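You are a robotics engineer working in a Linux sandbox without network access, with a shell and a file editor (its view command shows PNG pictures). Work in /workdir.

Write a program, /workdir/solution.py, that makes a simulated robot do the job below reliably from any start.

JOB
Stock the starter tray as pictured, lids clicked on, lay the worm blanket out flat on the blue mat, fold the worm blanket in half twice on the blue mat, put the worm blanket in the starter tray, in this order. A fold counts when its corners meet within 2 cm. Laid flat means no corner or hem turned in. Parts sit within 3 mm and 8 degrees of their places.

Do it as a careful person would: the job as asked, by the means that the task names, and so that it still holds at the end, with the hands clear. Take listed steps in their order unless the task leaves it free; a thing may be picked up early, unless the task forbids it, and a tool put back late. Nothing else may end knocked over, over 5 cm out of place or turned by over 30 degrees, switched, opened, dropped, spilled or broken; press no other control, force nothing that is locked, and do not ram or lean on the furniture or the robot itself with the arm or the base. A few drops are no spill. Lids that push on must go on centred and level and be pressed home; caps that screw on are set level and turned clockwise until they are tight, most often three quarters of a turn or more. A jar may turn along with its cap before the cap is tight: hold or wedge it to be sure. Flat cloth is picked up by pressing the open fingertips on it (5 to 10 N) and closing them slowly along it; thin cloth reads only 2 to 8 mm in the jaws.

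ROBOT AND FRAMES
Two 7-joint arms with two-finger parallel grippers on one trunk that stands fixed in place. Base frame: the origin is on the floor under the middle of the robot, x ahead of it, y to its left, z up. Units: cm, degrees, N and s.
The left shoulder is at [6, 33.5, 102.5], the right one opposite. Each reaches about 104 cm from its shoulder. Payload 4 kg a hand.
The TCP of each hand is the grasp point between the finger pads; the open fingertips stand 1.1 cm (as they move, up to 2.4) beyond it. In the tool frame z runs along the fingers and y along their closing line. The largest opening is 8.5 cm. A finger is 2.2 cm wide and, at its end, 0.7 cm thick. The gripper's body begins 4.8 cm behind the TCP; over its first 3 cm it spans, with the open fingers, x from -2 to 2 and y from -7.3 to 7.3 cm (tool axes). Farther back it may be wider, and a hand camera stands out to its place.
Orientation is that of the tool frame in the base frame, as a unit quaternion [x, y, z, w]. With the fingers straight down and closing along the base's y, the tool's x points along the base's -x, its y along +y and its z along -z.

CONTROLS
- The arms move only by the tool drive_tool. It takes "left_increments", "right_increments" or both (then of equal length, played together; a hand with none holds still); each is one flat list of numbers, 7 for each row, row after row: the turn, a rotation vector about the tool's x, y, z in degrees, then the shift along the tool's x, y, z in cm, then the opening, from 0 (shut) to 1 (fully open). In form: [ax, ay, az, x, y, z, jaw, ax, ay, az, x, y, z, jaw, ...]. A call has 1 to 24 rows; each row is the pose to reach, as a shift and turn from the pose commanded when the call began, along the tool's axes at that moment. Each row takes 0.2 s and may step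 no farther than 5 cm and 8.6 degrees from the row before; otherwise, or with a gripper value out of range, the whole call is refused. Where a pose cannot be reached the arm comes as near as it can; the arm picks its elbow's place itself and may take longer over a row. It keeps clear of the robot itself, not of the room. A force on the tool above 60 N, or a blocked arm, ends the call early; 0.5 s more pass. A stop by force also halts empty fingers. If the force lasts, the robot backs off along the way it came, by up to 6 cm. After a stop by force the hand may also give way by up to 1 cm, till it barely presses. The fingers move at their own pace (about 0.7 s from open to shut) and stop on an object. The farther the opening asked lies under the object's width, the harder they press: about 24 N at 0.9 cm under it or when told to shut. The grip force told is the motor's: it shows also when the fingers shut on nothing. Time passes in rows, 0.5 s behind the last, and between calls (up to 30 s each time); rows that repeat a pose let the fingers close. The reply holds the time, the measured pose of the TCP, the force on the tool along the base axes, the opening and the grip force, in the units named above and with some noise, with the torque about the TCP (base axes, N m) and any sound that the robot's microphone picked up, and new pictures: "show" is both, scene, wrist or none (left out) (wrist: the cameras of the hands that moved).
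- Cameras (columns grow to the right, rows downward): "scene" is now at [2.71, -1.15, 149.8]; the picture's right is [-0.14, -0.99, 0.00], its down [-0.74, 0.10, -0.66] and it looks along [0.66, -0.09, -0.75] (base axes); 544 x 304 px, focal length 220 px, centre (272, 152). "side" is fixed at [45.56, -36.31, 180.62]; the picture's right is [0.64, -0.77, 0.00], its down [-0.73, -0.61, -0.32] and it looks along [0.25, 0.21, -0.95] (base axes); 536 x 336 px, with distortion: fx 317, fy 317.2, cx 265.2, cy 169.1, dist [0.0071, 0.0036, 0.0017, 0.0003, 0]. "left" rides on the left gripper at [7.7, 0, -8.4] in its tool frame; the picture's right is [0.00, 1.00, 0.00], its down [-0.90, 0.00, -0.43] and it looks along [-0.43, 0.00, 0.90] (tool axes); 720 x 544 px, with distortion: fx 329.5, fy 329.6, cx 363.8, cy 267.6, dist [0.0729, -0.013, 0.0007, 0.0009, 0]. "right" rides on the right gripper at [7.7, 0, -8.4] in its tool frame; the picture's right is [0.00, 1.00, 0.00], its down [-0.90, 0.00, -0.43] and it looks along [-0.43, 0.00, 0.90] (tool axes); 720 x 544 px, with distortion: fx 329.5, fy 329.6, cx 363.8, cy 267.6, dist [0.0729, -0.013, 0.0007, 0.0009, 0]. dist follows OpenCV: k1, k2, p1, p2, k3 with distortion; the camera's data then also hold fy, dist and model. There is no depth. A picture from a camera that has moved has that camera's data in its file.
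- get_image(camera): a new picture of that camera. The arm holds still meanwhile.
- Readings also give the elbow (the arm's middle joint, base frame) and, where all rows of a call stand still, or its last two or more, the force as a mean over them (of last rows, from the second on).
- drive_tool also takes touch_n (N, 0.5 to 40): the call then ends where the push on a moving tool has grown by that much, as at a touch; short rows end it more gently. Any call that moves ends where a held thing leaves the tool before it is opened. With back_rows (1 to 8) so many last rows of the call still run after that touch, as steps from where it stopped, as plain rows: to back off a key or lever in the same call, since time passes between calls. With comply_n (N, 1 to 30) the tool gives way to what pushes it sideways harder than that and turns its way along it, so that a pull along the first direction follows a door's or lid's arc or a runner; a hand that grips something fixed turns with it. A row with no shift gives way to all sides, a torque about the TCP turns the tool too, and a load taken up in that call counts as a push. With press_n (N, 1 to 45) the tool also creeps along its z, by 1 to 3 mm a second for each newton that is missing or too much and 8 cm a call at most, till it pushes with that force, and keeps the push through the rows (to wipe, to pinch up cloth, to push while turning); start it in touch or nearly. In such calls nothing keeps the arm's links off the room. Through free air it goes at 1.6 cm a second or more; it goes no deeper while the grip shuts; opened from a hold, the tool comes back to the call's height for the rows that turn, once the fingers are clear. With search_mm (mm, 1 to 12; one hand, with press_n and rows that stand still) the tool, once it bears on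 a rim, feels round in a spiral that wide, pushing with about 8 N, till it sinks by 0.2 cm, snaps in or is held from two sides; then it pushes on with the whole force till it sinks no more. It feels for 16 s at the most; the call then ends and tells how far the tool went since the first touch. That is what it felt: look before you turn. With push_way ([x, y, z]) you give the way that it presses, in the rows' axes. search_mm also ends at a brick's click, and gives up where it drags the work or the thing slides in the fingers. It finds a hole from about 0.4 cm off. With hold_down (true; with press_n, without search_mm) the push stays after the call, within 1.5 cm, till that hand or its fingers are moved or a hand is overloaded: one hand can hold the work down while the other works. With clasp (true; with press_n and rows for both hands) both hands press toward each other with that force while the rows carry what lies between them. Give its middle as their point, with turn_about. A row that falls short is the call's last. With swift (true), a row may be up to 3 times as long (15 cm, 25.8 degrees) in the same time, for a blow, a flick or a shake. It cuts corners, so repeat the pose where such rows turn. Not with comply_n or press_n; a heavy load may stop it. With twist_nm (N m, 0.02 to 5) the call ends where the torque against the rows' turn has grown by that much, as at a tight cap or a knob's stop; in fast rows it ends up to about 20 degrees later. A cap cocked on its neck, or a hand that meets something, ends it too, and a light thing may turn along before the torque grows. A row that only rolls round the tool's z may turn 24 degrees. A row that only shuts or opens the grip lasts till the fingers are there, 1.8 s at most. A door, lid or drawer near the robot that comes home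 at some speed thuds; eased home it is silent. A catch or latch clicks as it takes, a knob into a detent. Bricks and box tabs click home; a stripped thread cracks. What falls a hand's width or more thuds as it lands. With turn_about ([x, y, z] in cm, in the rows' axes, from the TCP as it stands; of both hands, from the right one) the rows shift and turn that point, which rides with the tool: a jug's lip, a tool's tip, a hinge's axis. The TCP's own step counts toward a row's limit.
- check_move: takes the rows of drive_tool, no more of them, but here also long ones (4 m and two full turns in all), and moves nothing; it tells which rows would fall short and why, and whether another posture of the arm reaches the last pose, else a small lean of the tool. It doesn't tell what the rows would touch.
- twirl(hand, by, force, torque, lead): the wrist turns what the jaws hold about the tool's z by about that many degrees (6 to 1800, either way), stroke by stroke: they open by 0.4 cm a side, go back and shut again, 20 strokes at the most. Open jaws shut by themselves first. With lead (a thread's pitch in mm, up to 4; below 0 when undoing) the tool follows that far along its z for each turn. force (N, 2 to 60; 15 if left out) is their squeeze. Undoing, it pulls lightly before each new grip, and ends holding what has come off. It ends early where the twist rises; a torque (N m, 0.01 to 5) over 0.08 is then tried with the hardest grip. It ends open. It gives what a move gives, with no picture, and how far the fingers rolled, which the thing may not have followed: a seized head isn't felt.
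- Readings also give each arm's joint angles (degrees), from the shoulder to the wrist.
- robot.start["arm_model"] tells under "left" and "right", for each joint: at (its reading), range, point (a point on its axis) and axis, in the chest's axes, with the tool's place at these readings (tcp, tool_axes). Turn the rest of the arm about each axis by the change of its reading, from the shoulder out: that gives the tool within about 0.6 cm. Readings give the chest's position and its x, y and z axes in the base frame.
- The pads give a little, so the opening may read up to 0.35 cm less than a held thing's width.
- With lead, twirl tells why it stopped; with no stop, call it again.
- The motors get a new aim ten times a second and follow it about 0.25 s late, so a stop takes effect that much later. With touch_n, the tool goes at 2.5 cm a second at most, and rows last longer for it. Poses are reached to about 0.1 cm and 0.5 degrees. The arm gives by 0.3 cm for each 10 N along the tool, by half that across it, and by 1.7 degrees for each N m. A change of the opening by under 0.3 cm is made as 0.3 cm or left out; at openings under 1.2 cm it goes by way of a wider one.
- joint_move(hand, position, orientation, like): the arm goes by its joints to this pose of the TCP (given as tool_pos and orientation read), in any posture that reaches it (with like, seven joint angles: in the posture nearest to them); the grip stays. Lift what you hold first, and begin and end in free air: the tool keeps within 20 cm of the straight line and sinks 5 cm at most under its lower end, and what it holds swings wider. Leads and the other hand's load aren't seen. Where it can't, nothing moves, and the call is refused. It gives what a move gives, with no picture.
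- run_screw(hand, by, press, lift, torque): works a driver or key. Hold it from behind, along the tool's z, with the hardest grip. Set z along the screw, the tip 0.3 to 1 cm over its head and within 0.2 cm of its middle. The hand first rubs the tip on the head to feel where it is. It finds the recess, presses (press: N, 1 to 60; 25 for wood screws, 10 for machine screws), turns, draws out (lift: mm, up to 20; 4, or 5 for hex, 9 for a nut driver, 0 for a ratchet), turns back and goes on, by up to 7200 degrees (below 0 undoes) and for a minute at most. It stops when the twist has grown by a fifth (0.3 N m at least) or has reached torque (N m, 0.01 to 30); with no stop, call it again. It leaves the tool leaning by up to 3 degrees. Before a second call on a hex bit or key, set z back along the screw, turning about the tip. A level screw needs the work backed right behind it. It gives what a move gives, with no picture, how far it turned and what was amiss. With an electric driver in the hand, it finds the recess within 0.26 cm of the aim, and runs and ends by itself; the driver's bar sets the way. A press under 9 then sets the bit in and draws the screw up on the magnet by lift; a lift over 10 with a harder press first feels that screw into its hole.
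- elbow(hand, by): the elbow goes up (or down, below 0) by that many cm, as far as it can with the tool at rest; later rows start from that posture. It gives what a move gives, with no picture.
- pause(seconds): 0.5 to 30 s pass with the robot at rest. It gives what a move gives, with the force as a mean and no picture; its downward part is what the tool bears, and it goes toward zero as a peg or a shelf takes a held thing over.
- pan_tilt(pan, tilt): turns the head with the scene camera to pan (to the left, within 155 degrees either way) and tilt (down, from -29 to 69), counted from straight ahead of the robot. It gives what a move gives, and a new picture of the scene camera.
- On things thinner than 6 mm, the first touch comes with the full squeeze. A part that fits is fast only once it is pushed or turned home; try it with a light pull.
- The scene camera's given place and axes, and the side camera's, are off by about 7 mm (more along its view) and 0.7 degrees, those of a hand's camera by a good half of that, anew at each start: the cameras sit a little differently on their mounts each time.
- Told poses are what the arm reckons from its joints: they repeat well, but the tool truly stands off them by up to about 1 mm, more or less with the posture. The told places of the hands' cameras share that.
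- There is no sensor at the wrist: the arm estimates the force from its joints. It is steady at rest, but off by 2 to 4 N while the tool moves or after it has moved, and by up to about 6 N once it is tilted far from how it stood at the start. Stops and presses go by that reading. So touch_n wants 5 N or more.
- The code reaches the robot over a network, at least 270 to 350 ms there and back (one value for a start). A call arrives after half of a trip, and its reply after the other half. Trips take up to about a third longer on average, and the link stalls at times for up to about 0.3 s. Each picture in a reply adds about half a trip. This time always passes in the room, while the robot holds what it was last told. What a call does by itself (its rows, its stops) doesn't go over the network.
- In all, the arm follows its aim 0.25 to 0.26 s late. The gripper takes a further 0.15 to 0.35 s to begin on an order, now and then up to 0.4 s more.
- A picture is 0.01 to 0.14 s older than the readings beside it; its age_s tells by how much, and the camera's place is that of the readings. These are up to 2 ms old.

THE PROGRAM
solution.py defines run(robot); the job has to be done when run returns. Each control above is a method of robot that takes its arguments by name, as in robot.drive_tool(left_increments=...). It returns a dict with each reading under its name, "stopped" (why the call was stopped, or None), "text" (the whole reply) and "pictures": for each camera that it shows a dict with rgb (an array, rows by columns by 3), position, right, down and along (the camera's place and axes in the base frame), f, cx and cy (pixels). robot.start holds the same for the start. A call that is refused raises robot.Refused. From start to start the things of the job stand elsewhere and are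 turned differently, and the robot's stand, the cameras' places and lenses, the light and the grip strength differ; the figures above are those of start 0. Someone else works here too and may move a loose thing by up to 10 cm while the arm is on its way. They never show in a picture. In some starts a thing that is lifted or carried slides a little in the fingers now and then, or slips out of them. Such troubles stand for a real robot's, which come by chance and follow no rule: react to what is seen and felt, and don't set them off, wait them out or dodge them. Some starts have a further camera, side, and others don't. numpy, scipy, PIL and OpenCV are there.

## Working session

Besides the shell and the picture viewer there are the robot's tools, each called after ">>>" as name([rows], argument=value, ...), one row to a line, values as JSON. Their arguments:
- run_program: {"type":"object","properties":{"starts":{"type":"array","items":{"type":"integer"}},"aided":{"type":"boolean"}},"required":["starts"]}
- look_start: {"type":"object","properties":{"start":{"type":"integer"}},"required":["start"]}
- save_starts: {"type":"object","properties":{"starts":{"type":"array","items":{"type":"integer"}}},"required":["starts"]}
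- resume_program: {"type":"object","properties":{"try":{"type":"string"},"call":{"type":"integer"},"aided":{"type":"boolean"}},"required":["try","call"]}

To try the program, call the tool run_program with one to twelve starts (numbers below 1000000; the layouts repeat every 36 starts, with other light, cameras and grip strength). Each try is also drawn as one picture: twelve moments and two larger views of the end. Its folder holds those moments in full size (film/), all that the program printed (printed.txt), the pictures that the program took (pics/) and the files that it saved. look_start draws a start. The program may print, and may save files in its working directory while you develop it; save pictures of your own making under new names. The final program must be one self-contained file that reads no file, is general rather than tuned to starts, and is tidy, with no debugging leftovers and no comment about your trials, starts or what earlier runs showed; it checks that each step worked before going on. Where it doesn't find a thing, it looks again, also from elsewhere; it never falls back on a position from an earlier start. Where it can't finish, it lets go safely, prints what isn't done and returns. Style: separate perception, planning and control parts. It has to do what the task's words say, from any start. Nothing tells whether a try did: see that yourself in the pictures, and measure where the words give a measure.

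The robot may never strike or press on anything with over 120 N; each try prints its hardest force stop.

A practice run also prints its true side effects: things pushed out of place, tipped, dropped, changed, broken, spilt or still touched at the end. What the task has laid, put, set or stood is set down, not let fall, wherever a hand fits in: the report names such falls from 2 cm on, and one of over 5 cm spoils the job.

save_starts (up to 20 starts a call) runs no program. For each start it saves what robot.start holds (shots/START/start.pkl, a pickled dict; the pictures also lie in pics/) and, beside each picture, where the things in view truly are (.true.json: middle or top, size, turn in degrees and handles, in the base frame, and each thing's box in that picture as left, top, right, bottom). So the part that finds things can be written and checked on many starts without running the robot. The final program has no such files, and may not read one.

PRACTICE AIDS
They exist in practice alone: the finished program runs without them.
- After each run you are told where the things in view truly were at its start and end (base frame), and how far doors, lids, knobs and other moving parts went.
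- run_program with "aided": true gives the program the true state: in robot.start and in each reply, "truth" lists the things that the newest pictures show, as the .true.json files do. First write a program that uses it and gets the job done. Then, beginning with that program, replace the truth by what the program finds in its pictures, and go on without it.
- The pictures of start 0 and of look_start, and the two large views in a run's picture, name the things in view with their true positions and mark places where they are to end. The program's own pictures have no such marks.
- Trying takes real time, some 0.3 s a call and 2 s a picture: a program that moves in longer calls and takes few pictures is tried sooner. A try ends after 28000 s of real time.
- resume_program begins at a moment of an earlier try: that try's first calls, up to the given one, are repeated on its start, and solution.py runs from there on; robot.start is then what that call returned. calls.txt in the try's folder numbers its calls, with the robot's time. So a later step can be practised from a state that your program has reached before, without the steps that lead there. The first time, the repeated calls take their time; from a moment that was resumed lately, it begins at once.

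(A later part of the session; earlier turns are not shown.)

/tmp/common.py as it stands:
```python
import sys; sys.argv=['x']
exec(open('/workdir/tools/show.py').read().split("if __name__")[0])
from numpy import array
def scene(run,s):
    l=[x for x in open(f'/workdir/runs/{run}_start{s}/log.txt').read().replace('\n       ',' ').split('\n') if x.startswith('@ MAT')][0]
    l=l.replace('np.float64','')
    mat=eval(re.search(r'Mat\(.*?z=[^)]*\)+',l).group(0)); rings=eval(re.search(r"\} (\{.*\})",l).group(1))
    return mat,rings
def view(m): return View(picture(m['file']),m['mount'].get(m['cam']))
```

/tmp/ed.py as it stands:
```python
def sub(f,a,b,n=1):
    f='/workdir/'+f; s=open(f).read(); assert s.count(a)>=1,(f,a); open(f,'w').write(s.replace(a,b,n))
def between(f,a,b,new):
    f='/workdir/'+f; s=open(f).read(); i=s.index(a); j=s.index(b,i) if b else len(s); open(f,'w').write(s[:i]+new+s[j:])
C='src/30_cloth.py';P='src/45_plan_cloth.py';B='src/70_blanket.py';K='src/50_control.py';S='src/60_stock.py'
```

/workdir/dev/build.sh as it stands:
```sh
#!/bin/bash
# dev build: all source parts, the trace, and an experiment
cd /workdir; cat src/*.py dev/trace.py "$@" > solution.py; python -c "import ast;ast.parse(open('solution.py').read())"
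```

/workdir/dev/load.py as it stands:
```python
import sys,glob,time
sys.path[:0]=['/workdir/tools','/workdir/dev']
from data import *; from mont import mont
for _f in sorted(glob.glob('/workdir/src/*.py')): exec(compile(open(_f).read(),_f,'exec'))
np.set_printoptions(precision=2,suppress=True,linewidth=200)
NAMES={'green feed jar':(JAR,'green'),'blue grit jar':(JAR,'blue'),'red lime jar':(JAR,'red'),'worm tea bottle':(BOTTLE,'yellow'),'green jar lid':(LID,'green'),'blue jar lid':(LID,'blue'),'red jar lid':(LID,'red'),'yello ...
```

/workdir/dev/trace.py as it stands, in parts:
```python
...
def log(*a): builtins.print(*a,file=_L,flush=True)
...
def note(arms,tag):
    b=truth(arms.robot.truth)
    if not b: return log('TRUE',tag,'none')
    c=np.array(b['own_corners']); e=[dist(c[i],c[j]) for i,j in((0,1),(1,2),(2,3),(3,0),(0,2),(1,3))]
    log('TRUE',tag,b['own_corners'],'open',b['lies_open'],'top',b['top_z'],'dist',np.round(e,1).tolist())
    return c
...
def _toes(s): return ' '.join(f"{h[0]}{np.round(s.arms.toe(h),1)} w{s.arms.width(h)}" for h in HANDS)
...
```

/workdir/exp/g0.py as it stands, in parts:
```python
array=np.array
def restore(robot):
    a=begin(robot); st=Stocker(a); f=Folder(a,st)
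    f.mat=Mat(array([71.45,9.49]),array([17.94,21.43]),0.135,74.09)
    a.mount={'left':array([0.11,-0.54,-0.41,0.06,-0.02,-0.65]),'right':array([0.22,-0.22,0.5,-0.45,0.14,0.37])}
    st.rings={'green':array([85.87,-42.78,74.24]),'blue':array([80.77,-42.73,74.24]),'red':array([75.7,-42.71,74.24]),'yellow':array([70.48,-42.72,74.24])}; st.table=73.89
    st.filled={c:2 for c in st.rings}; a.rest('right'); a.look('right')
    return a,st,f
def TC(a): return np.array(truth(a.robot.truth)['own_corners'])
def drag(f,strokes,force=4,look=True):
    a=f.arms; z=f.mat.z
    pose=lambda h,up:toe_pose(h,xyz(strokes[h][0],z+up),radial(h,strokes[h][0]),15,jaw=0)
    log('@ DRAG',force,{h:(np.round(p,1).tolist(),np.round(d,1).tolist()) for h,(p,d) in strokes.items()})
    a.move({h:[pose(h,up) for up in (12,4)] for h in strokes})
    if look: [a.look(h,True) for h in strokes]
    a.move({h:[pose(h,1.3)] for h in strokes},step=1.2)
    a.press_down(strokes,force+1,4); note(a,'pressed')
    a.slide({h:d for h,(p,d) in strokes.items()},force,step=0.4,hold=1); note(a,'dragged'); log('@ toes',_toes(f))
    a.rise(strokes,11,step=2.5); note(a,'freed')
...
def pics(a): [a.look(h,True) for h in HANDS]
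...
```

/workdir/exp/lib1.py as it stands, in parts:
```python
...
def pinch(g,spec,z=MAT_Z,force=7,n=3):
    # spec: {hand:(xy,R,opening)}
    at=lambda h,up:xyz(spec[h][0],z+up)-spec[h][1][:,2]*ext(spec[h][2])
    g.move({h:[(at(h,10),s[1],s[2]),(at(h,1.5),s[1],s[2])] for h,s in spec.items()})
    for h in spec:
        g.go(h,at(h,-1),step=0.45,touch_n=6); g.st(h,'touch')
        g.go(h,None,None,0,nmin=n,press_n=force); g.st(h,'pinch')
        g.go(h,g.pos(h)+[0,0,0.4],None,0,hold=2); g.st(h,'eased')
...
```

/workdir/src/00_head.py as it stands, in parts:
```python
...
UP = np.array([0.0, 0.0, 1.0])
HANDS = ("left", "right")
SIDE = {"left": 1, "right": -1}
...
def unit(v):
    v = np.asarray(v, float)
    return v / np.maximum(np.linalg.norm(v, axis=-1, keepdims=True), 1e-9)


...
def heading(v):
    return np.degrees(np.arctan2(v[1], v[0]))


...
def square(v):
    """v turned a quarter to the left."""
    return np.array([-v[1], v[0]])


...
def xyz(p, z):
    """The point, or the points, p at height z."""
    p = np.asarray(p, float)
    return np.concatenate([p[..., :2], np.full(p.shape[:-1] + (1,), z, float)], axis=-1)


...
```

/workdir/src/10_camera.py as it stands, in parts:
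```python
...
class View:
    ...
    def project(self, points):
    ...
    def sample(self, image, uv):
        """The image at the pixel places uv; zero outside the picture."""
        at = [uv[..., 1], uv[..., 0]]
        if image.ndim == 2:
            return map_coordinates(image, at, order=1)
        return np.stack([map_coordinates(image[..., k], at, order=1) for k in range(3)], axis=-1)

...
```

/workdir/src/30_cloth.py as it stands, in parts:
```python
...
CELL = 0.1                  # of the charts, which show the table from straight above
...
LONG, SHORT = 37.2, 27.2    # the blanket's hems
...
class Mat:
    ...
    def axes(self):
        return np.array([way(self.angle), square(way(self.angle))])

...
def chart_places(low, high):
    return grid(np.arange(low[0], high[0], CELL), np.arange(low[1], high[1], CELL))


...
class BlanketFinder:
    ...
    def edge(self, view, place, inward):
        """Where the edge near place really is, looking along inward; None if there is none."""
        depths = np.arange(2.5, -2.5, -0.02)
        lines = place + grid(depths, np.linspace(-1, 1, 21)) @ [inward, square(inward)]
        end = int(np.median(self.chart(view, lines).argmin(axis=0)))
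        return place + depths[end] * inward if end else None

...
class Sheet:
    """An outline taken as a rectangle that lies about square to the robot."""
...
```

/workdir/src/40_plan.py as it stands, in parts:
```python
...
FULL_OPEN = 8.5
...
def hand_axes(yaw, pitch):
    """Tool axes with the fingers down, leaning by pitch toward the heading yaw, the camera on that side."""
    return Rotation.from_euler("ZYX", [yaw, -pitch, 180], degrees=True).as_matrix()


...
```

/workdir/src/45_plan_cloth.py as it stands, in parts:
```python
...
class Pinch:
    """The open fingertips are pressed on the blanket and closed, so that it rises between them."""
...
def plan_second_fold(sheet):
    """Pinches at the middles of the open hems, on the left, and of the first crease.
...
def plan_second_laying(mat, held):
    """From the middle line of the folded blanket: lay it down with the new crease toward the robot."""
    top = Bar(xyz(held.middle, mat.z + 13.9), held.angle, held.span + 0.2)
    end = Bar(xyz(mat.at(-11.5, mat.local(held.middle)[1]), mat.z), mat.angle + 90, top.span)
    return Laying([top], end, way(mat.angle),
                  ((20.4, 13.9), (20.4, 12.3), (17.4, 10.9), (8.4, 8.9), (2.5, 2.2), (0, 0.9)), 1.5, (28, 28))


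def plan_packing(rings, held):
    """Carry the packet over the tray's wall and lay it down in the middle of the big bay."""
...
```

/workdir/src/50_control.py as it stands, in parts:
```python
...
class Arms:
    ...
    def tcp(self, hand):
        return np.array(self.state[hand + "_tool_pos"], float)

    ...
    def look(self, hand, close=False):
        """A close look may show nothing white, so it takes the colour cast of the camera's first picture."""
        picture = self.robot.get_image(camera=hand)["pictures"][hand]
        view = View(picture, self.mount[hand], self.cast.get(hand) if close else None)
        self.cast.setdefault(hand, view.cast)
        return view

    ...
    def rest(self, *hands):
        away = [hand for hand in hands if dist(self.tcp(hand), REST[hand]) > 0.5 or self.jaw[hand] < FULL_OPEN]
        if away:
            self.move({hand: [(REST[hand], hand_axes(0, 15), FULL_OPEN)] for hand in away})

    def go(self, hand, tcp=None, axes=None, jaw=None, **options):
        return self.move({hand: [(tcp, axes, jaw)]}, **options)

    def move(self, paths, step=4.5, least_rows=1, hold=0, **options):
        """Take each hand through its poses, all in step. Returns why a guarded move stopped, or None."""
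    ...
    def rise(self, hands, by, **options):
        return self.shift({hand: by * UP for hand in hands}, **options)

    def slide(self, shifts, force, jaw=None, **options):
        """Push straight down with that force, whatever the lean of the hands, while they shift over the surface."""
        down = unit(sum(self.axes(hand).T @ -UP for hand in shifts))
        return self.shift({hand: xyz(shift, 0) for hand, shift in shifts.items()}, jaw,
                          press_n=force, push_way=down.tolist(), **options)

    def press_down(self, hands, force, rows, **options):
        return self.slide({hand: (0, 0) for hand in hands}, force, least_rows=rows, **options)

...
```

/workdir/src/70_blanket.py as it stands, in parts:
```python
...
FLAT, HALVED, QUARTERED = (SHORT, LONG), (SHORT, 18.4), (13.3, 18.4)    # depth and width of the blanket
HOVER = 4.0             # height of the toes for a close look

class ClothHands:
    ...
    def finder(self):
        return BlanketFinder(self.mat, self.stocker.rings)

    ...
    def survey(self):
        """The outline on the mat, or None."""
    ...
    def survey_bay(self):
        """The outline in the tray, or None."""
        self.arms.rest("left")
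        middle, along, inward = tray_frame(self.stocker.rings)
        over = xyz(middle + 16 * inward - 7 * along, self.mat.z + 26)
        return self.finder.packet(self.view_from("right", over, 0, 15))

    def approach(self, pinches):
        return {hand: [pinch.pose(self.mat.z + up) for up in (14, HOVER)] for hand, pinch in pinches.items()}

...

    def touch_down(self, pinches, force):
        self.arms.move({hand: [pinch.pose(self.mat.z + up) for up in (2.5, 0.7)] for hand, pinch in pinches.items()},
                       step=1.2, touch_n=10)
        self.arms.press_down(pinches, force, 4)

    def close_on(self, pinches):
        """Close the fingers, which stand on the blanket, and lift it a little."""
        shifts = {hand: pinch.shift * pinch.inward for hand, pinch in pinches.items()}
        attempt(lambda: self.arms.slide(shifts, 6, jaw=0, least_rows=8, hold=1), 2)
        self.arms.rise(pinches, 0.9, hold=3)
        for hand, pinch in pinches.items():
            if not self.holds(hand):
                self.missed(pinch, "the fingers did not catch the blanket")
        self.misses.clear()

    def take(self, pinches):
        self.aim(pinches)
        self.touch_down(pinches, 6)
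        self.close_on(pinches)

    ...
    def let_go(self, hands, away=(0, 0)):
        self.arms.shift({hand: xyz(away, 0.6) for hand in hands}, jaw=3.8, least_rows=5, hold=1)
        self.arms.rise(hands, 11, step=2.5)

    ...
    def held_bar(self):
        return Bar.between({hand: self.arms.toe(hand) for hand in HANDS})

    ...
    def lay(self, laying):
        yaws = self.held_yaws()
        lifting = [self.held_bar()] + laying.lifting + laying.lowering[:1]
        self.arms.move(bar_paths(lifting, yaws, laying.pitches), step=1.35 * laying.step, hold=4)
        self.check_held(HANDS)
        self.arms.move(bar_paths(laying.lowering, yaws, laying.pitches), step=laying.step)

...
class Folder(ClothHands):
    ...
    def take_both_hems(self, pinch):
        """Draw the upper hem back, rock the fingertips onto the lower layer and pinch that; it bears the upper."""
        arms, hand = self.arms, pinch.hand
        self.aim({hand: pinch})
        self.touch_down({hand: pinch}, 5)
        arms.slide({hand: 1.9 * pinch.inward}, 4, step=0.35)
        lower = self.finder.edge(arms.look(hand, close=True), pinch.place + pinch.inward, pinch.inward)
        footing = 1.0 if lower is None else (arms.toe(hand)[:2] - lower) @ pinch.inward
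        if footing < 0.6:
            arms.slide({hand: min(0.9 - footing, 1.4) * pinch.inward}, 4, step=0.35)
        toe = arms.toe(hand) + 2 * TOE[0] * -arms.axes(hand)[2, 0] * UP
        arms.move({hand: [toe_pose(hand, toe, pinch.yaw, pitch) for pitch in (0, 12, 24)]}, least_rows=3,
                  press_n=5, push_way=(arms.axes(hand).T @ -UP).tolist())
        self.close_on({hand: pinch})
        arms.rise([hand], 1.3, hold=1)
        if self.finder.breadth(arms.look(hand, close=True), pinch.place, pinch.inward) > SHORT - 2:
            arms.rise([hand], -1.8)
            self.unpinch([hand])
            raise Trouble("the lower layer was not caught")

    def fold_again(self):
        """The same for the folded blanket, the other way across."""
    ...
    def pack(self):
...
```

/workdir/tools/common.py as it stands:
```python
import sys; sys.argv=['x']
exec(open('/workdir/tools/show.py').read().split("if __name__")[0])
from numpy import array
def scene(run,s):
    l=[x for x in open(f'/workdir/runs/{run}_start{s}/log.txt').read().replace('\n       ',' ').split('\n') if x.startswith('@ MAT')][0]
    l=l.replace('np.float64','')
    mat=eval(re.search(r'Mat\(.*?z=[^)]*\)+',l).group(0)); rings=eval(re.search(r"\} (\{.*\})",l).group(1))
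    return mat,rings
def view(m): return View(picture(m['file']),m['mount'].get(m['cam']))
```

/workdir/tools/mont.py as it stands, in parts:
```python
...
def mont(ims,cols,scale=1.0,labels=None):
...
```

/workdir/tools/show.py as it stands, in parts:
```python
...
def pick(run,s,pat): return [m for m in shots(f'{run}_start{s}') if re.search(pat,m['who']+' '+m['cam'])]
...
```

```bash
cd /workdir; grep -n "press_down\|\.slide(" src/*.py | cut -c1-150; cat > /tmp/e.py <<'E'
exec(open('/tmp/ed.py').read())
sub(B,'''    def touch_down(self, pinches, force):
''','''    def touch_down(self, pinches):
''')
sub(B,"self.arms.press_down(pinches, force, 4)","self.arms.press_down(pinches, PRESS, 8)")
sub(B,"self.arms.slide(shifts, 6, jaw=0","self.arms.slide(shifts, PRESS, jaw=0")
sub(B,"self.touch_down(pinches, 6)","self.touch_down(pinches)")
sub(B,"self.touch_down({hand: pinch}, 5)","self.touch_down({hand: pinch})")
sub(B,"arms.slide({hand: 1.9 * pinch.inward}, 4, step=0.35)","arms.slide({hand: 1.7 * pinch.inward}, PRESS - 2, step=0.35)")
sub(B,"* pinch.inward}, 4, step=0.35)","* pinch.inward}, PRESS - 2, step=0.35)")
sub(B,"press_n=5, push_way","press_n=PRESS, push_way")
sub(B,"HOVER = 4.0 ","PRESS = 9               # of the fingertips on the blanket\nHOVER = 4.0 ")
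sub(B,"> SHORT - 2:","> SHORT - 0.5:")
E
python /tmp/e.py
cat > /tmp/e.py <<'E'
s=open('/workdir/exp/g0.py').read()
s=s.replace("def drag(f,strokes,force=4,look=True)","def drag(f,strokes,force=7,look=True)").replace("a.press_down(strokes,force+1,4)","a.press_down(strokes,force+1,8)").replace("z+up),radial","z+up),radial")
open('/workdir/exp/g0.py','w').write(s)
E
python /tmp/e.py
cat > exp/g2.py <<'E'
def main(robot):
    global plan_packet_pinches
    a,st,f=restore(robot); A=np.array
    f.fold_again(); sh=Sheet(f.survey())
    def pull(dl,dr):
        sh=Sheet(f.survey()); S={}
        for h,d,far,near in(('left',dl,sh.far_left,sh.near_left),('right',dr,sh.far_right,sh.near_right)):
            S[h]=((far.place+[-2.6,0] if d>0 else near.place+[4,0])-[0,SIDE[h]*2.4],A([d,0]))
        drag(f,S)
    pull(-1.5,-1.5); pull(1.5,1.5); pull(1.2,-1.2); pull(-1.2,1.2)
    def plan_packet_pinches(sheet):
        across = unit(sheet.near_left.place - sheet.near_right.place)
        return {hand: Pinch(hand, "edge", corner.place - 2.8 * SIDE[hand] * across, -square(across), 0.1,
                        heading(-SIDE[hand] * across), 26, 5.0, shift=2.1, roll=9, aside=1.3 * SIDE[hand])
            for hand, corner in zip(HANDS, (sheet.near_left, sheet.near_right))}
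    st.follow_tray=lambda:None; f.lies_as=lambda *x:True
    f.pack()
E
dev/build.sh exp/g0.py exp/g2.py; python dev/mock.py f1,f2,f2,f2,f2,f2,f2,bay; grep -E 'FAR|Trace|Error|trouble' /tmp/mock/log.txt | head -5; tail -1 /tmp/mock/log.txt | cut -c1-200
```

```text
src/50_control.py:107:    def press_down(self, hands, force, rows, **options):
src/50_control.py:108:        return self.slide({hand: (0, 0) for hand in hands}, force, least_rows=rows, **options)
src/60_stock.py:166:            arms.press_down(["right"], 8, 4)
src/60_stock.py:168:            arms.press_down(["right"], 10, 3, search_mm=4)
src/60_stock.py:170:            arms.press_down(["right"], 24, 6)
src/60_stock.py:171:            arms.press_down(["right"], 2, 6)
src/60_stock.py:205:        arms.press_down(["right"], 32, 12)
src/60_stock.py:206:        arms.press_down(["right"], 4, 6)
src/70_blanket.py:89:        self.arms.press_down(pinches, force, 4)
src/70_blanket.py:94:        attempt(lambda: self.arms.slide(shifts, 6, jaw=0, least_rows=8, hold=1), 2)
src/70_blanket.py:119:        self.arms.press_down(hands, 4, 5)
src/70_blanket.py:120:        self.arms.press_down(hands, 4, 7, jaw=4.6)
src/70_blanket.py:263:        self.arms.press_down(HANDS, 5, 4)
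src/70_blanket.py:264:        self.arms.slide({hand: shift for hand, (_, shift) in strokes.items()}, 4, step=0.5)
src/70_blanket.py:329:        arms.slide({hand: 1.9 * pinch.inward}, 4, step=0.35)
src/70_blanket.py:333:            arms.slide({hand: min(0.9 - footing, 1.4) * pinch.inward}, 4, step=0.35)
@ SEEN t168 cover 0.23 sides [12.7, 17.7, 12.7, 17.8] skew 0.0 bulge [0.1, 0.0, 0.1, 0.1] flaw [0.4, 0.3, 0.3, 0.3] mis [19.5, 14.5, 0.7] at [78.0, -26.6] -0
```

>>> resume_program(try="025_start23", call=269, aided=true)

```text
start 23: the program ran to its end; ended at 752 s after 87 calls; force stops 0; side effects: none; picture: runs/027_start23/film.png
truly, at the start (base frame, cm): green feed jar middle [59.6, -14.8, 76.7], turned -45.0 degrees; blue grit jar middle [60.6, -26.7, 76.7], turned 88.0 degrees; red lime jar middle [52.9, -43.9, 76.7], turned 123.0 degrees; worm tea bottle middle [59.5, -44.0, 78.2], turned 104.0 degrees; green jar lid middle [54.7, -27.5, 74.7], turned 165.0 degrees; blue jar lid middle [59.9, -37.2, 74.7], turned 62.0 degrees; red jar lid middle [58.1, -21.2, 74.7], turned -87.0 degrees; yellow bottle cap middle [52.2, -19.1, 74.8], turned 87.0 degrees; worm blanket middle [70.7, 3.4, 76.4], its own corners [[69.8, 5.5, 74.3], [65.8, -9.2, 74.3], [66.5, 2.5, 80.0], [75.0, 13.3, 74.3]], 22% lying open; blue mat top [71.5, 9.5, 74.2], turned -90.0 degrees; starter tray top [78.0, -26.3, 74.4], turned -90.0 degrees; red bug viewer middle [57.5, 36.0, 76.0], turned -90.0 degrees; starter tray middle [78.0, -29.5, 75.5], turned -90.0 degrees; yellow bug viewer middle [57.5, 44.5, 76.0], turned -90.0 degrees; green t-shirt middle [76.2, 41.9, 76.6], its own corners (two of the hem, then the upper outer ends) [[78.0, 41.1, 74.1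], [74.6, 47.0, 74.1], [72.4, 50.6, 74.5], [82.8, 34.6, 74.1]], the middle of its top edge [76.2, 53.4, 74.1], 23% lying open
truly, at the end (base frame, cm): green feed jar middle [85.7, -42.8, 77.1], turned -62.0 degrees; blue grit jar middle [80.7, -42.8, 77.1], turned 90.0 degrees; red lime jar middle [75.6, -42.8, 77.1], turned 132.0 degrees; worm tea bottle middle [70.4, -42.9, 78.6], turned 114.0 degrees; green jar lid middle [85.7, -42.8, 79.7], turned 165.0 degrees; blue jar lid middle [80.7, -42.8, 79.7], turned 70.0 degrees; red jar lid middle [75.6, -42.8, 79.7], turned -103.0 degrees; yellow bottle cap middle [70.4, -42.9, 82.7], turned 72.0 degrees; worm blanket middle [80.6, -28.5, 75.9], its own corners [[84.4, -18.0, 74.5], [81.6, -24.0, 74.5], [82.6, -21.8, 74.5], [85.1, -22.7, 76.7]], 25% lying open; blue mat top [71.5, 9.5, 74.2], turned -90.0 degrees; starter tray top [78.0, -26.3, 74.4], turned -90.0 degrees; starter tray middle [78.0, -29.5, 75.5], turned -90.0 degrees; red bug viewer middle [57.5, 36.0, 76.0], turned -90.0 degrees; yellow bug viewer middle [57.5, 44.5, 76.0], turned -90.0 degrees; starter kit leaflet middle [101.4, -27.4, 87.3], turned -90.0 degrees; green t-shirt middle [76.2, 41.9, 76.6], its own corners (two of the hem, then the upper outer ends) [[78.0, 41.1, 74.1], [74.6, 47.0, 74.1], [72.4, 50.6, 74.5], [82.8, 34.6, 74.1]], the middle of its top edge [76.2, 53.4, 74.1], 23% lying open
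CRASH <run_path>.Trouble: the blanket does not lie well in the tray
```

```bash
cd /workdir; grep -E '^(@ (DRAG|edge|held|breadth)|TRUE (surv|pinch|laid|dragged)|trouble)' runs/027_start23/log.txt | cut -c1-160; grep -E '^[0-9]+ t.*(close_on|touch_down)' runs/027_start23/log.txt | sed 's/ | B.*//; s/<[a-z_<]*//; s/ g[0-9]*//g' | cut -c1-150
```

```text
TRUE survey [[82.2, 14.9, 74.3], [82.3, 14.5, 74.3], [54.8, 14.6, 74.3], [54.5, 14.7, 74.4]] open 0.51 top 75.4 dist [0.4, 27.5, 0.3, 27.7, 27.4, 27.8]
@ edge [68.3  14.67] -> [68.3  15.19]
@ edge [68.3  14.19] -> [68.3  14.75]
@ held l[68.3 13.7 74.6] w0.4 r[ 51.8 -21.9 101.3] w8.53
TRUE pinched [[80.3, 15.5, 74.3], [80.8, 15.2, 74.3], [56.2, 15.4, 74.3], [56.5, 15.4, 74.5]] open 0.47 top 76.5 dist [0.6, 24.6, 0.4, 23.8, 24.1, 24.3]
@ breadth 24.9
@ edge [68.2 -3.8] -> [68.21 -3.5 ]
@ held l[68.2 13.7 75.9] w0.4 r[68.5 -2.3 74.3] w0.36
TRUE pinched [[80.2, 15.3, 74.4], [80.6, 15.1, 74.3], [56.0, 14.6, 74.3], [56.3, 14.3, 74.5]] open 0.44 top 77.7 dist [0.5, 24.6, 0.5, 23.9, 24.2, 24.3]
TRUE laid [[72.5, 14.5, 74.8], [72.7, 14.4, 74.6], [72.5, 14.2, 74.5], [71.8, 14.2, 74.3]] open 0.24 top 76.7 dist [0.3, 0.3, 0.7, 0.9, 0.4, 1.0]
TRUE survey [[72.5, 14.4, 74.8], [72.7, 14.4, 74.6], [72.5, 14.2, 74.5], [71.9, 14.2, 74.3]] open 0.25 top 76.5 dist [0.3, 0.3, 0.6, 0.8, 0.4, 0.9]
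TRUE survey [[72.5, 14.4, 74.8], [72.7, 14.4, 74.6], [72.5, 14.2, 74.5], [71.9, 14.2, 74.3]] open 0.25 top 76.5 dist [0.3, 0.3, 0.6, 0.8, 0.4, 0.9]
@ DRAG 7 {'left': ([63.0, 11.7], [-1.5, 0.0]), 'right': ([62.8, -1.2], [-1.5, 0.0])}
TRUE dragged [[71.4, 14.4, 74.8], [71.7, 14.5, 74.7], [71.9, 14.4, 74.6], [71.8, 14.1, 74.4]] open 0.26 top 76.4 dist [0.3, 0.2, 0.4, 0.6, 0.5, 0.5]
TRUE survey [[70.9, 14.4, 74.8], [71.6, 14.5, 74.7], [71.8, 14.3, 74.7], [71.8, 14.1, 74.5]] open 0.26 top 76.3 dist [0.7, 0.3, 0.3, 1.0, 0.9, 0.5]
@ DRAG 7 {'left': ([69.0, 11.9], [1.5, 0.0]), 'right': ([69.2, -1.9], [1.5, 0.0])}
TRUE dragged [[72.3, 14.2, 74.8], [72.3, 14.3, 74.6], [72.2, 14.3, 74.4], [71.9, 14.1, 74.3]] open 0.25 top 76.3 dist [0.2, 0.2, 0.4, 0.6, 0.4, 0.5]
TRUE survey [[72.1, 14.3, 74.8], [72.3, 14.4, 74.6], [72.2, 14.4, 74.5], [71.9, 14.2, 74.3]] open 0.25 top 76.3 dist [0.3, 0.1, 0.4, 0.5, 0.3, 0.5]
@ DRAG 7 {'left': ([69.5, 11.9], [1.2, 0.0]), 'right': ([63.2, -1.9], [-1.2, 0.0])}
TRUE dragged [[73.2, 14.0, 75.0], [73.4, 14.1, 74.6], [73.1, 14.2, 74.4], [71.9, 14.2, 74.3]] open 0.26 top 76.3 dist [0.5, 0.4, 1.2, 1.5, 0.6, 1.5]
TRUE survey [[72.7, 13.7, 74.9], [73.3, 14.0, 74.7], [73.0, 14.2, 74.5], [71.9, 14.2, 74.3]] open 0.26 top 76.2 dist [0.7, 0.4, 1.1, 1.1, 0.7, 1.5]
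@ DRAG 7 {'left': ([63.5, 12.0], [-1.2, 0.0]), 'right': ([69.6, -1.7], [1.2, 0.0])}
TRUE dragged [[71.5, 14.5, 74.7], [73.3, 14.2, 74.7], [72.9, 14.3, 74.6], [71.8, 14.2, 74.3]] open 0.27 top 76.1 dist [1.8, 0.4, 1.1, 0.6, 1.4, 1.6]
TRUE survey [[71.6, 14.4, 74.8], [73.2, 14.3, 74.7], [72.8, 14.4, 74.6], [71.9, 14.2, 74.3]] open 0.27 top 75.7 dist [1.6, 0.4, 1.0, 0.6, 1.2, 1.4]
@ edge [59.37 11.36] -> [58.25 11.34]
@ edge [59.64 -1.63] -> [59.14 -1.64]
@ held l[60.6 12.6 74.9] w0.24 r[61.6 -2.7 74.6] w0.16
TRUE pinched [[71.2, 14.8, 74.7], [73.7, 14.0, 74.6], [73.4, 14.3, 74.5], [71.9, 14.1, 74.3]] open 0.24 top 76.4 dist [2.6, 0.4, 1.5, 1.1, 2.3, 1.8]
TRUE laid [[83.7, -18.2, 74.5], [81.6, -24.0, 74.5], [82.6, -21.8, 74.5], [84.8, -22.6, 76.9]] open 0.24 top 81.7 dist [6.2, 2.4, 3.4, 5.1, 3.8, 4.2]
TRUE survey_bay [[84.4, -18.0, 74.5], [81.6, -24.0, 74.5], [82.6, -21.8, 74.5], [85.1, -22.7, 76.7]] open 0.25 top 81.1 dist [6.6, 2.4, 3.4, 5.2, 4.2, 4.3]
7 t569/15 touch_down:1448 {'touch_n': 10} l[68.22 14.23 77.15] F[ 0 -1  3] w3.8   
8 t571/19 touch_down:1450 {'press_n': 9} l[68.26 14.28 76.88] F[-2  2  9] w3.8   
13 t586/66 close_on:1455 {'press_n': 9} l[68.26 13.57 76.9 ] F[-1  1  8] w0.48   
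14 t587/75 close_on:1456  l[68.28 13.7  77.28] F[0 1 2] w0.4   
19 t597/116 touch_down:1448 {'touch_n': 10} r[68.26 -2.26 77.28] F[ 1 -1 -2] w3.8   
20 t599/128 touch_down:1450 {'press_n': 9} r[68.51 -2.27 76.75] F[ 0 -1  9] w3.92   
21 t608/197 close_on:1455 {'press_n': 9} r[68.7  -2.36 76.88] F[ 2 -1 10] w0.4   
22 t609/210 close_on:1456  r[68.42 -2.46 76.94] F[4 0 1] w0.36   
76 t719/516 touch_down:1448 {'touch_n': 10} l[57.93 12.6  77.13] F[1 1 2] w5.0 r[58.96 -2.85 77.05] F[ 2  1 -3] w5.0   
77 t721/522 touch_down:1450 {'press_n': 9} l[58.07 12.57 76.95] F[-1  2  9] w5.04 r[59.04 -2.83 76.95] F[-3 -3  9] w5.08   
78 t724/533 close_on:1455 {'press_n': 9} l[60.   12.54 76.96] F[-5  3  9] w0.64 r[60.93 -2.65 76.93] F[-5 -2  9] w0.64   
79 t726/540 close_on:1456  l[60.14 12.62 77.52] F[0 2 0] w0.24 r[61.21 -2.79 77.22] F[2 0 0] w0.16   
```

```bash
cd /workdir; cat > exp/g3.py <<'E'
def side_look(a,p):
    a.go('left',xyz(p+[0,13],84),hand_axes(-90,62),FULL_OPEN); a.look('left',True)
def main(robot):
    a,st,f=restore(robot); A=np.array
    P=plan_second_fold(Sheet(f.survey())); [setattr(p,'place',p.place+[0.3,0]) for p in P.values()]
    f.take_both_hems(P['left']); f.take({'right':P['right']}); L=plan_second_laying(f.mat,f.held_bar()); f.lay(L)
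    kept={h:(a.tcp(h),a.axes(h)) for h in HANDS}; back=xyz(-1.4*L.back,0)
    f.let_go(HANDS,back[:2]); a.rest('right'); side_look(a,A([62,13])); f.survey()
    a.move({h:[(p+back+up*UP,R,3.8) for up in (12,4)] for h,(p,R) in kept.items()}); pics(a)
    a.move({h:[(p+back-0.25*UP,R,3.8)] for h,(p,R) in kept.items()},step=1.2); note(a,'down')
    a.move({h:[(p-0.15*UP,R,0)] for h,(p,R) in kept.items()},least_rows=8,hold=4); log('@ held',_toes(f)); note(a,'pinched'); pics(a)
    L=plan_packing(st.rings,f.held_bar()); f.lay(L); f.let_go(HANDS,-1.2*L.back); f.survey_bay()
E
dev/build.sh exp/g0.py exp/g3.py; python dev/mock.py f1,f2,bay; grep -E 'FAR|Trace|Error|trouble' /tmp/mock/log.txt | head -5; tail -1 /tmp/mock/log.txt | cut -c1-100
```

```text
@ SEEN t100 cover 0.23 sides [12.7, 17.7, 12.7, 17.8] skew 0.1 bulge [0.1, 0.0, 0.0, 0.1] flaw [0.4,
```

>>> resume_program(try="025_start23", call=269, aided=true)

```text
start 23: the program ran to its end; ended at 649 s after 40 calls; force stops 0; side effects: blanket is still touched; picture: runs/028_start23/film.png
truly, at the start (base frame, cm): green feed jar middle [59.6, -14.8, 76.7], turned -45.0 degrees; blue grit jar middle [60.6, -26.7, 76.7], turned 88.0 degrees; red lime jar middle [52.9, -43.9, 76.7], turned 123.0 degrees; worm tea bottle middle [59.5, -44.0, 78.2], turned 104.0 degrees; green jar lid middle [54.7, -27.5, 74.7], turned 165.0 degrees; blue jar lid middle [59.9, -37.2, 74.7], turned 62.0 degrees; red jar lid middle [58.1, -21.2, 74.7], turned -87.0 degrees; yellow bottle cap middle [52.2, -19.1, 74.8], turned 87.0 degrees; worm blanket middle [70.7, 3.4, 76.4], its own corners [[69.8, 5.5, 74.3], [65.8, -9.2, 74.3], [66.5, 2.5, 80.0], [75.0, 13.3, 74.3]], 22% lying open; blue mat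 top [71.5, 9.5, 74.2], turned -90.0 degrees; starter tray top [78.0, -26.3, 74.4], turned -90.0 degrees; red bug viewer middle [57.5, 36.0, 76.0], turned -90.0 degrees; starter tray middle [78.0, -29.5, 75.5], turned -90.0 degrees; yellow bug viewer middle [57.5, 44.5, 76.0], turned -90.0 degrees; green t-shirt middle [76.2, 41.9, 76.6], its own corners (two of the hem, then the upper outer ends) [[78.0, 41.1, 74.1], [74.6, 47.0, 74.1], [72.4, 50.6, 74.5], [82.8, 34.6, 74.1]], the middle of its top edge [76.2, 53.4, 74.1], 23% lying open
truly, at the end (base frame, cm): green feed jar middle [85.7, -42.8, 77.1], turned -62.0 degrees; blue grit jar middle [80.7, -42.8, 77.1], turned 90.0 degrees; red lime jar middle [75.6, -42.8, 77.1], turned 132.0 degrees; worm tea bottle middle [70.4, -42.9, 78.6], turned 114.0 degrees; green jar lid middle [85.7, -42.8, 79.7], turned 165.0 degrees; blue jar lid middle [80.7, -42.8, 79.7], turned 70.0 degrees; red jar lid middle [75.6, -42.8, 79.7], turned -103.0 degrees; yellow bottle cap middle [70.4, -42.9, 82.7], turned 72.0 degrees; worm blanket middle [87.2, -30.3, 81.6], its own corners [[87.3, -25.8, 74.5], [86.4, -24.0, 74.5], [85.6, -22.7, 74.5], [84.6, -23.3, 74.5]], 11% lying open; blue mat top [71.5, 9.5, 74.2], turned -90.0 degrees; starter tray top [78.0, -26.3, 74.4], turned -90.0 degrees; starter kit leaflet middle [101.4, -27.4, 87.3], turned -90.0 degrees; starter tray middle [78.0, -29.5, 75.5], turned -90.0 degrees
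CRASH <run_path>.Trouble: stopped in row 5 (left hand): the held thing left the tool
```

```bash
cd /workdir; grep -E '^(@ (DRAG|held|laid|breadth)|TRUE (surv|pinch|laid|dragged|down)|trouble)' runs/028_start23/log.txt | cut -c1-160; python tools/show.py 028 23 'side_look|pics|survey_bay' 0:6 3 0.7
```

```text
TRUE survey [[82.2, 14.9, 74.3], [82.3, 14.5, 74.3], [54.8, 14.6, 74.3], [54.5, 14.7, 74.4]] open 0.51 top 75.4 dist [0.4, 27.5, 0.3, 27.7, 27.4, 27.8]
@ held l[68.6 13.7 74.5] w0.28 r[ 51.8 -21.9 101.3] w8.53
TRUE pinched [[80.6, 15.4, 74.3], [81.0, 15.0, 74.3], [56.4, 15.6, 74.3], [57.0, 15.8, 74.4]] open 0.47 top 76.6 dist [0.6, 24.6, 0.6, 23.6, 24.2, 24.0]
@ breadth 24.7
@ held l[68.5 13.7 75.8] w0.28 r[68.6 -2.2 74.4] w0.36
TRUE pinched [[80.4, 14.9, 74.5], [80.7, 14.9, 74.3], [56.4, 15.0, 74.3], [56.9, 14.7, 74.5]] open 0.44 top 78.0 dist [0.4, 24.3, 0.6, 23.5, 24.0, 23.8]
TRUE laid [[72.3, 14.0, 74.8], [72.4, 14.4, 74.6], [72.1, 14.6, 74.5], [70.8, 14.5, 74.3]] open 0.24 top 76.8 dist [0.5, 0.4, 1.3, 1.7, 0.7, 1.6]
@ laid l[59.9 13.8 75.1] w0.28 r[60.2 -2.4 75.1] w0.36
TRUE survey [[72.1, 14.0, 74.8], [72.3, 14.3, 74.6], [72.0, 14.6, 74.5], [70.7, 14.5, 74.3]] open 0.25 top 75.8 dist [0.4, 0.4, 1.3, 1.6, 0.7, 1.6]
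TRUE down [[72.1, 14.0, 74.8], [72.3, 14.3, 74.6], [72.0, 14.6, 74.5], [70.7, 14.5, 74.3]] open 0.25 top 75.8 dist [0.4, 0.4, 1.3, 1.6, 0.7, 1.6]
@ held l[59.9 13.8 75.1] w0.08 r[60.1 -2.4 75. ] w0.32
TRUE pinched [[72.0, 13.3, 74.8], [72.4, 14.0, 74.7], [72.0, 14.5, 74.6], [70.7, 14.5, 74.3]] open 0.24 top 77.0 dist [0.8, 0.6, 1.3, 1.8, 1.2, 1.8]
```

View /workdir/v/a.png

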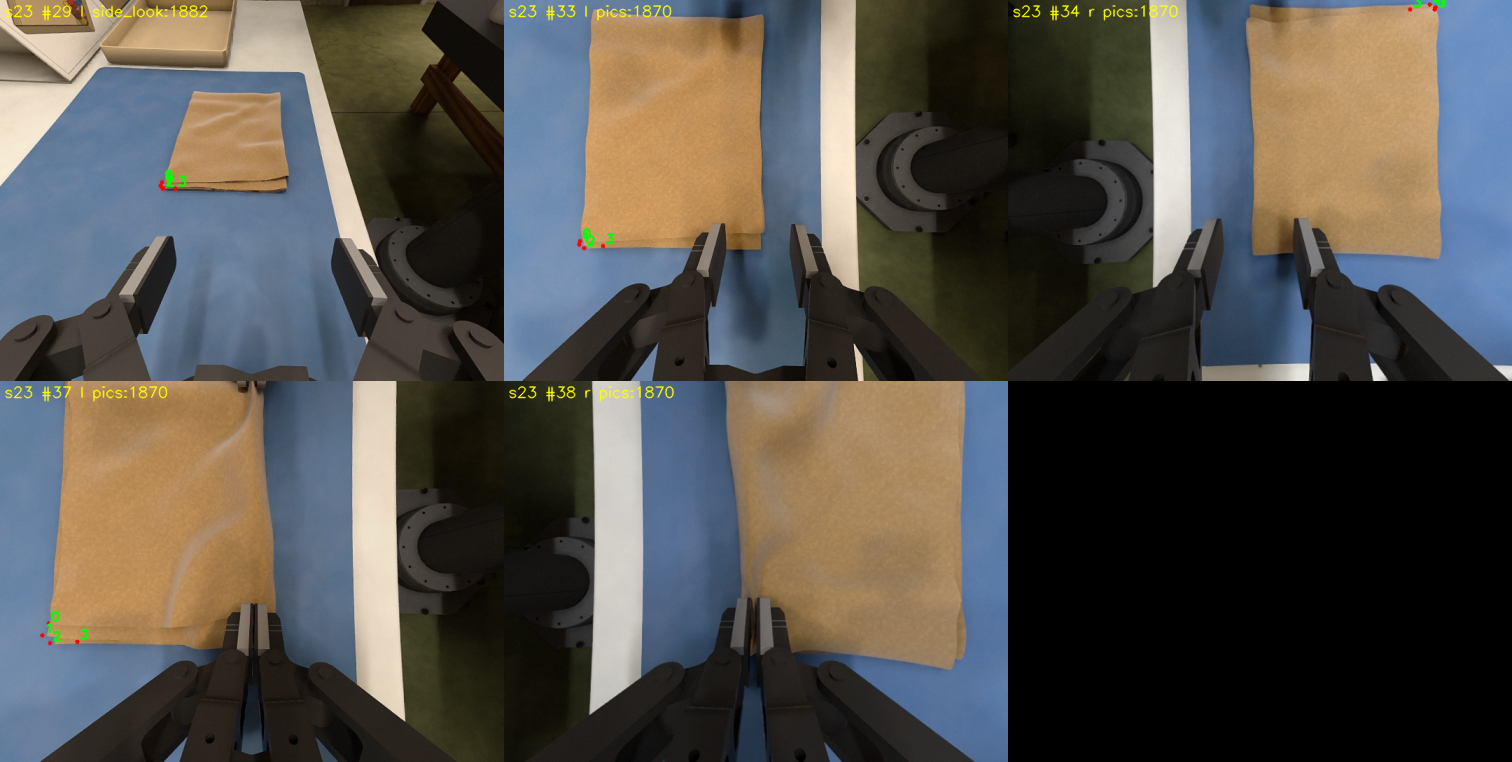

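```bash
cd /workdir; cat > exp/g4.py <<'E'
def crease_grip(f,bite,op,rolls,ins=(0.7,1.4),pitch=26):
    a=f.arms; sh=Sheet(f.survey()); across=unit(sh.near_left.place-sh.near_right.place); fw=-square(across)
    log('@ GRIP',bite,op,rolls,ins)
    P={h:Pinch(h,'edge',c.place-2.2*SIDE[h]*across,fw,bite-op/2,heading(-SIDE[h]*across),pitch,op,shift=op/2-0.3,roll=r,aside=(2.2-i)*SIDE[h]) for h,c,r,i in zip(HANDS,(sh.near_left,sh.near_right),rolls,ins)}
    a.move(f.approach(P))
    for h,p in P.items():
        v=a.look(h,True); p.place=f.finder.edge(v,p.place,fw); inw=-SIDE[h]*across
        p.place=p.place+(((f.finder.edge(v,p.place+2*fw-2.2*inw,inw)-p.place)@inw)+2.2)*inw
    f.touch_down(P)
    a.slide({h:p.shift*p.inward for h,p in P.items()},PRESS,jaw=0,least_rows=8,hold=4); a.rise(P,0.9,hold=3); log('@ held',_toes(f)); note(a,'pinched'); pics(a)
def main(robot):
    a,st,f=restore(robot); A=np.array
    f.fold_again()
    for V in ((2.0,3.2,(9,14)),(2.6,3.8,(9,14)),(1.6,3.0,(14,18))):
        crease_grip(f,*V); L=plan_second_laying(f.mat,f.held_bar()); f.lay(L); f.let_go(HANDS,-1.2*L.back)
    crease_grip(f,2.0,3.2,(9,14))
    L=plan_packing(st.rings,f.held_bar()); f.lay(L); f.let_go(HANDS,-1.2*L.back); f.survey_bay()
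E
dev/build.sh exp/g0.py exp/g4.py; python dev/mock.py f1,f2,f2,f2,f2,bay; grep -E 'FAR|Trace|Error|trouble|held' /tmp/mock/log.txt | head -5; tail -1 /tmp/mock/log.txt | cut -c1-100
```

```text
@ held l[69.2 12.7 75.5] w0.3 r[ 51.6 -22.  101.4] w8.5
@ held l[69.2 12.7 76.8] w0.3 r[69.4 -2.5 75.5] w0.3
@ held l[60.1 13.2 75.6] w0.3 r[60.6 -2.3 75.6] w0.3
@ held l[60.7 13.1 75.5] w0.3 r[61.2 -2.3 75.5] w0.3
@ held l[59.7 13.2 75.6] w0.3 r[60.2 -2.3 75.6] w0.3
@ SEEN t208 cover 0.23 sides [12.7, 17.7, 12.7, 17.8] skew 0.1 bulge [0.1, 0.0, 0.0, 0.1] flaw [0.4,
```

>>> resume_program(try="025_start23", call=269, aided=true)

```text
start 23: the program ran to its end; ended at 793 s after 94 calls; force stops 0; side effects: none; picture: runs/029_start23/film.png
truly, at the start (base frame, cm): green feed jar middle [59.6, -14.8, 76.7], turned -45.0 degrees; blue grit jar middle [60.6, -26.7, 76.7], turned 88.0 degrees; red lime jar middle [52.9, -43.9, 76.7], turned 123.0 degrees; worm tea bottle middle [59.5, -44.0, 78.2], turned 104.0 degrees; green jar lid middle [54.7, -27.5, 74.7], turned 165.0 degrees; blue jar lid middle [59.9, -37.2, 74.7], turned 62.0 degrees; red jar lid middle [58.1, -21.2, 74.7], turned -87.0 degrees; yellow bottle cap middle [52.2, -19.1, 74.8], turned 87.0 degrees; worm blanket middle [70.7, 3.4, 76.4], its own corners [[69.8, 5.5, 74.3], [65.8, -9.2, 74.3], [66.5, 2.5, 80.0], [75.0, 13.3, 74.3]], 22% lying open; blue mat top [71.5, 9.5, 74.2], turned -90.0 degrees; starter tray top [78.0, -26.3, 74.4], turned -90.0 degrees; red bug viewer middle [57.5, 36.0, 76.0], turned -90.0 degrees; starter tray middle [78.0, -29.5, 75.5], turned -90.0 degrees; yellow bug viewer middle [57.5, 44.5, 76.0], turned -90.0 degrees; green t-shirt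 middle [76.2, 41.9, 76.6], its own corners (two of the hem, then the upper outer ends) [[78.0, 41.1, 74.1], [74.6, 47.0, 74.1], [72.4, 50.6, 74.5], [82.8, 34.6, 74.1]], the middle of its top edge [76.2, 53.4, 74.1], 23% lying open
truly, at the end (base frame, cm): green feed jar middle [85.7, -42.8, 77.1], turned -62.0 degrees; blue grit jar middle [80.7, -42.8, 77.1], turned 90.0 degrees; red lime jar middle [75.6, -42.8, 77.1], turned 132.0 degrees; worm tea bottle middle [70.4, -42.9, 78.6], turned 114.0 degrees; green jar lid middle [85.7, -42.8, 79.7], turned 165.0 degrees; blue jar lid middle [80.7, -42.8, 79.7], turned 70.0 degrees; red jar lid middle [75.6, -42.8, 79.7], turned -103.0 degrees; yellow bottle cap middle [70.4, -42.9, 82.7], turned 72.0 degrees; worm blanket middle [79.7, -27.4, 74.8], its own corners [[86.3, -19.3, 75.0], [87.6, -18.9, 74.9], [87.4, -18.8, 74.7], [86.1, -18.5, 74.5]], 27% lying open; blue mat top [71.5, 9.5, 74.2], turned -90.0 degrees; starter tray top [78.0, -26.3, 74.4], turned -90.0 degrees; starter tray middle [78.0, -29.5, 75.5], turned -90.0 degrees; red bug viewer middle [57.5, 36.0, 76.0], turned -90.0 degrees; yellow bug viewer middle [57.5, 44.5, 76.0], turned -90.0 degrees; starter kit leaflet middle [101.4, -27.4, 87.3], turned -90.0 degrees; green t-shirt middle [76.2, 41.9, 76.6], its own corners (two of the hem, then the upper outer ends) [[78.0, 41.1, 74.1], [74.6, 47.0, 74.1], [72.4, 50.6, 74.5], [82.8, 34.6, 74.1]], the middle of its top edge [76.2, 53.4, 74.1], 23% lying open
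```

```bash
cd /workdir; grep -E '^(@ (GRIP|held|laid|breadth)|TRUE (surv|pinch)|trouble)' runs/029_start23/log.txt | cut -c1-160
```

```text
TRUE survey [[82.2, 14.9, 74.3], [82.3, 14.5, 74.3], [54.8, 14.6, 74.3], [54.5, 14.7, 74.4]] open 0.51 top 75.4 dist [0.4, 27.5, 0.3, 27.7, 27.4, 27.8]
@ held l[68.3 13.7 74.6] w0.4 r[ 51.8 -21.9 101.3] w8.53
TRUE pinched [[80.4, 15.5, 74.3], [80.8, 15.2, 74.3], [56.1, 15.3, 74.3], [56.5, 15.3, 74.5]] open 0.47 top 76.2 dist [0.5, 24.7, 0.4, 23.9, 24.3, 24.3]
@ breadth 24.9
@ held l[68.2 13.7 75.9] w0.36 r[68.3 -2.3 74.3] w0.36
TRUE pinched [[80.2, 15.2, 74.4], [80.5, 15.0, 74.3], [56.1, 14.6, 74.3], [56.3, 14.2, 74.5]] open 0.44 top 77.6 dist [0.4, 24.4, 0.5, 23.9, 24.1, 24.2]
@ laid l[59.9 13.7 75. ] w0.4 r[60.  -2.5 75. ] w0.4
TRUE survey [[72.0, 14.4, 74.8], [72.2, 14.3, 74.6], [71.9, 14.0, 74.4], [71.3, 13.9, 74.3]] open 0.26 top 76.5 dist [0.3, 0.5, 0.6, 1.0, 0.6, 1.0]
@ GRIP 2.0 3.2 (9, 14) (0.7, 1.4)
@ held l[60.  13.6 74.9] w0.4 r[61.2 -2.7 74.7] w0.36
TRUE pinched [[72.0, 14.1, 74.8], [72.2, 14.1, 74.6], [71.9, 14.0, 74.5], [71.3, 13.9, 74.3]] open 0.24 top 77.1 dist [0.3, 0.3, 0.6, 0.9, 0.3, 1.0]
@ laid l[59.9 13.8 75. ] w0.36 r[60.2 -2.7 75.1] w0.36
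TRUE survey [[72.3, 11.7, 74.8], [72.4, 13.5, 74.6], [72.3, 13.2, 74.4], [71.1, 13.5, 74.3]] open 0.26 top 76.8 dist [1.8, 0.4, 1.2, 2.2, 1.6, 1.3]
@ GRIP 2.6 3.8 (9, 14) (0.7, 1.4)
@ held l[60.8 13.7 74.9] w0.36 r[61.1 -3.  74.7] w0.36
TRUE pinched [[72.7, 11.9, 74.7], [72.7, 13.4, 74.6], [72.5, 13.2, 74.4], [71.2, 13.5, 74.3]] open 0.23 top 77.1 dist [1.5, 0.3, 1.3, 2.2, 1.3, 1.5]
@ laid l[60.  13.7 75.1] w0.32 r[60.1 -3.  75.1] w0.36
TRUE survey [[72.4, 11.9, 74.8], [72.6, 13.0, 74.6], [72.5, 13.1, 74.5], [71.5, 13.1, 74.3]] open 0.25 top 76.6 dist [1.1, 0.2, 1.0, 1.6, 1.2, 1.1]
@ GRIP 1.6 3.0 (14, 18) (0.7, 1.4)
@ held l[60.  13.5 75.1] w0.36 r[60.2 -3.2 75. ] w0.36
TRUE pinched [[72.3, 11.9, 74.8], [72.6, 12.9, 74.6], [72.5, 13.1, 74.5], [71.5, 13.1, 74.3]] open 0.24 top 77.1 dist [1.1, 0.2, 1.0, 1.5, 1.3, 1.2]
@ laid l[60.1 13.6 75.2] w0.32 r[60.1 -3.2 75.2] w0.36
TRUE survey [[72.4, 11.7, 74.9], [72.6, 12.8, 74.7], [72.4, 13.1, 74.7], [71.9, 12.9, 74.4]] open 0.26 top 76.5 dist [1.1, 0.4, 0.6, 1.4, 1.4, 0.8]
@ GRIP 2.0 3.2 (9, 14) (0.7, 1.4)
@ held l[60.4 13.4 74.8] w0.32 r[59.5 -3.3 74.6] w0.2
TRUE pinched [[72.5, 11.3, 74.9], [73.1, 12.2, 74.6], [72.6, 13.0, 74.6], [71.9, 12.9, 74.3]] open 0.24 top 76.6 dist [1.1, 0.9, 0.8, 1.8, 1.7, 1.4]
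@ laid l[ 73.7 -17.8  75.2] w0.16 r[ 73.7 -34.6  75.2] w0.2
TRUE survey_bay [[86.3, -19.3, 75.0], [87.6, -18.9, 74.9], [87.4, -18.8, 74.7], [86.1, -18.5, 74.5]] open 0.27 top 76.7 dist [1.4, 0.3, 1.3, 1.0, 1.2, 1.6]
```

```bash
cd /workdir; cat > /tmp/halves.py <<'E'
exec(open('/tmp/common.py').read())
ims=[];lab=[]
for s in (12,13,14,15,16,17,18,20,21,22,23):
    seen=[]
    for m in pick('025',s,'expect<fold_again'):
        if seen and m['n']-seen[-1]<40: continue
        seen.append(m['n'])
        v=view(m); b=np.array(m['T']['worm blanket']['own_corners']); c=np.array([68.3,7.5])
        P=chart_places(c-(16.5,13),c+(16.5,10))[::-1,::-1]
        g=np.log(v.sample(v.rgb,v.project(xyz(P,74.6))).mean(-1)+.01).astype(np.float32)
        im=np.clip(128+900*(cv2.GaussianBlur(g,(0,0),0.8)-cv2.GaussianBlur(g,(0,0),3)),0,255).astype(np.uint8); im=np.dstack([im]*3)
        for q in b:
            cv2.circle(im,(int((c[1]+10-q[1])/CELL),int((c[0]+16.5-q[0])/CELL)),2,(0,0,255) if q[2]>74.45 else (0,200,0),-1)
        ims.append(im); lab.append(f"s{s} #{m['n']}")
cv2.imwrite('v/a.png',mont(ims,6,1.25,lab))
E
python /tmp/halves.py
```

```text
(no output)
```

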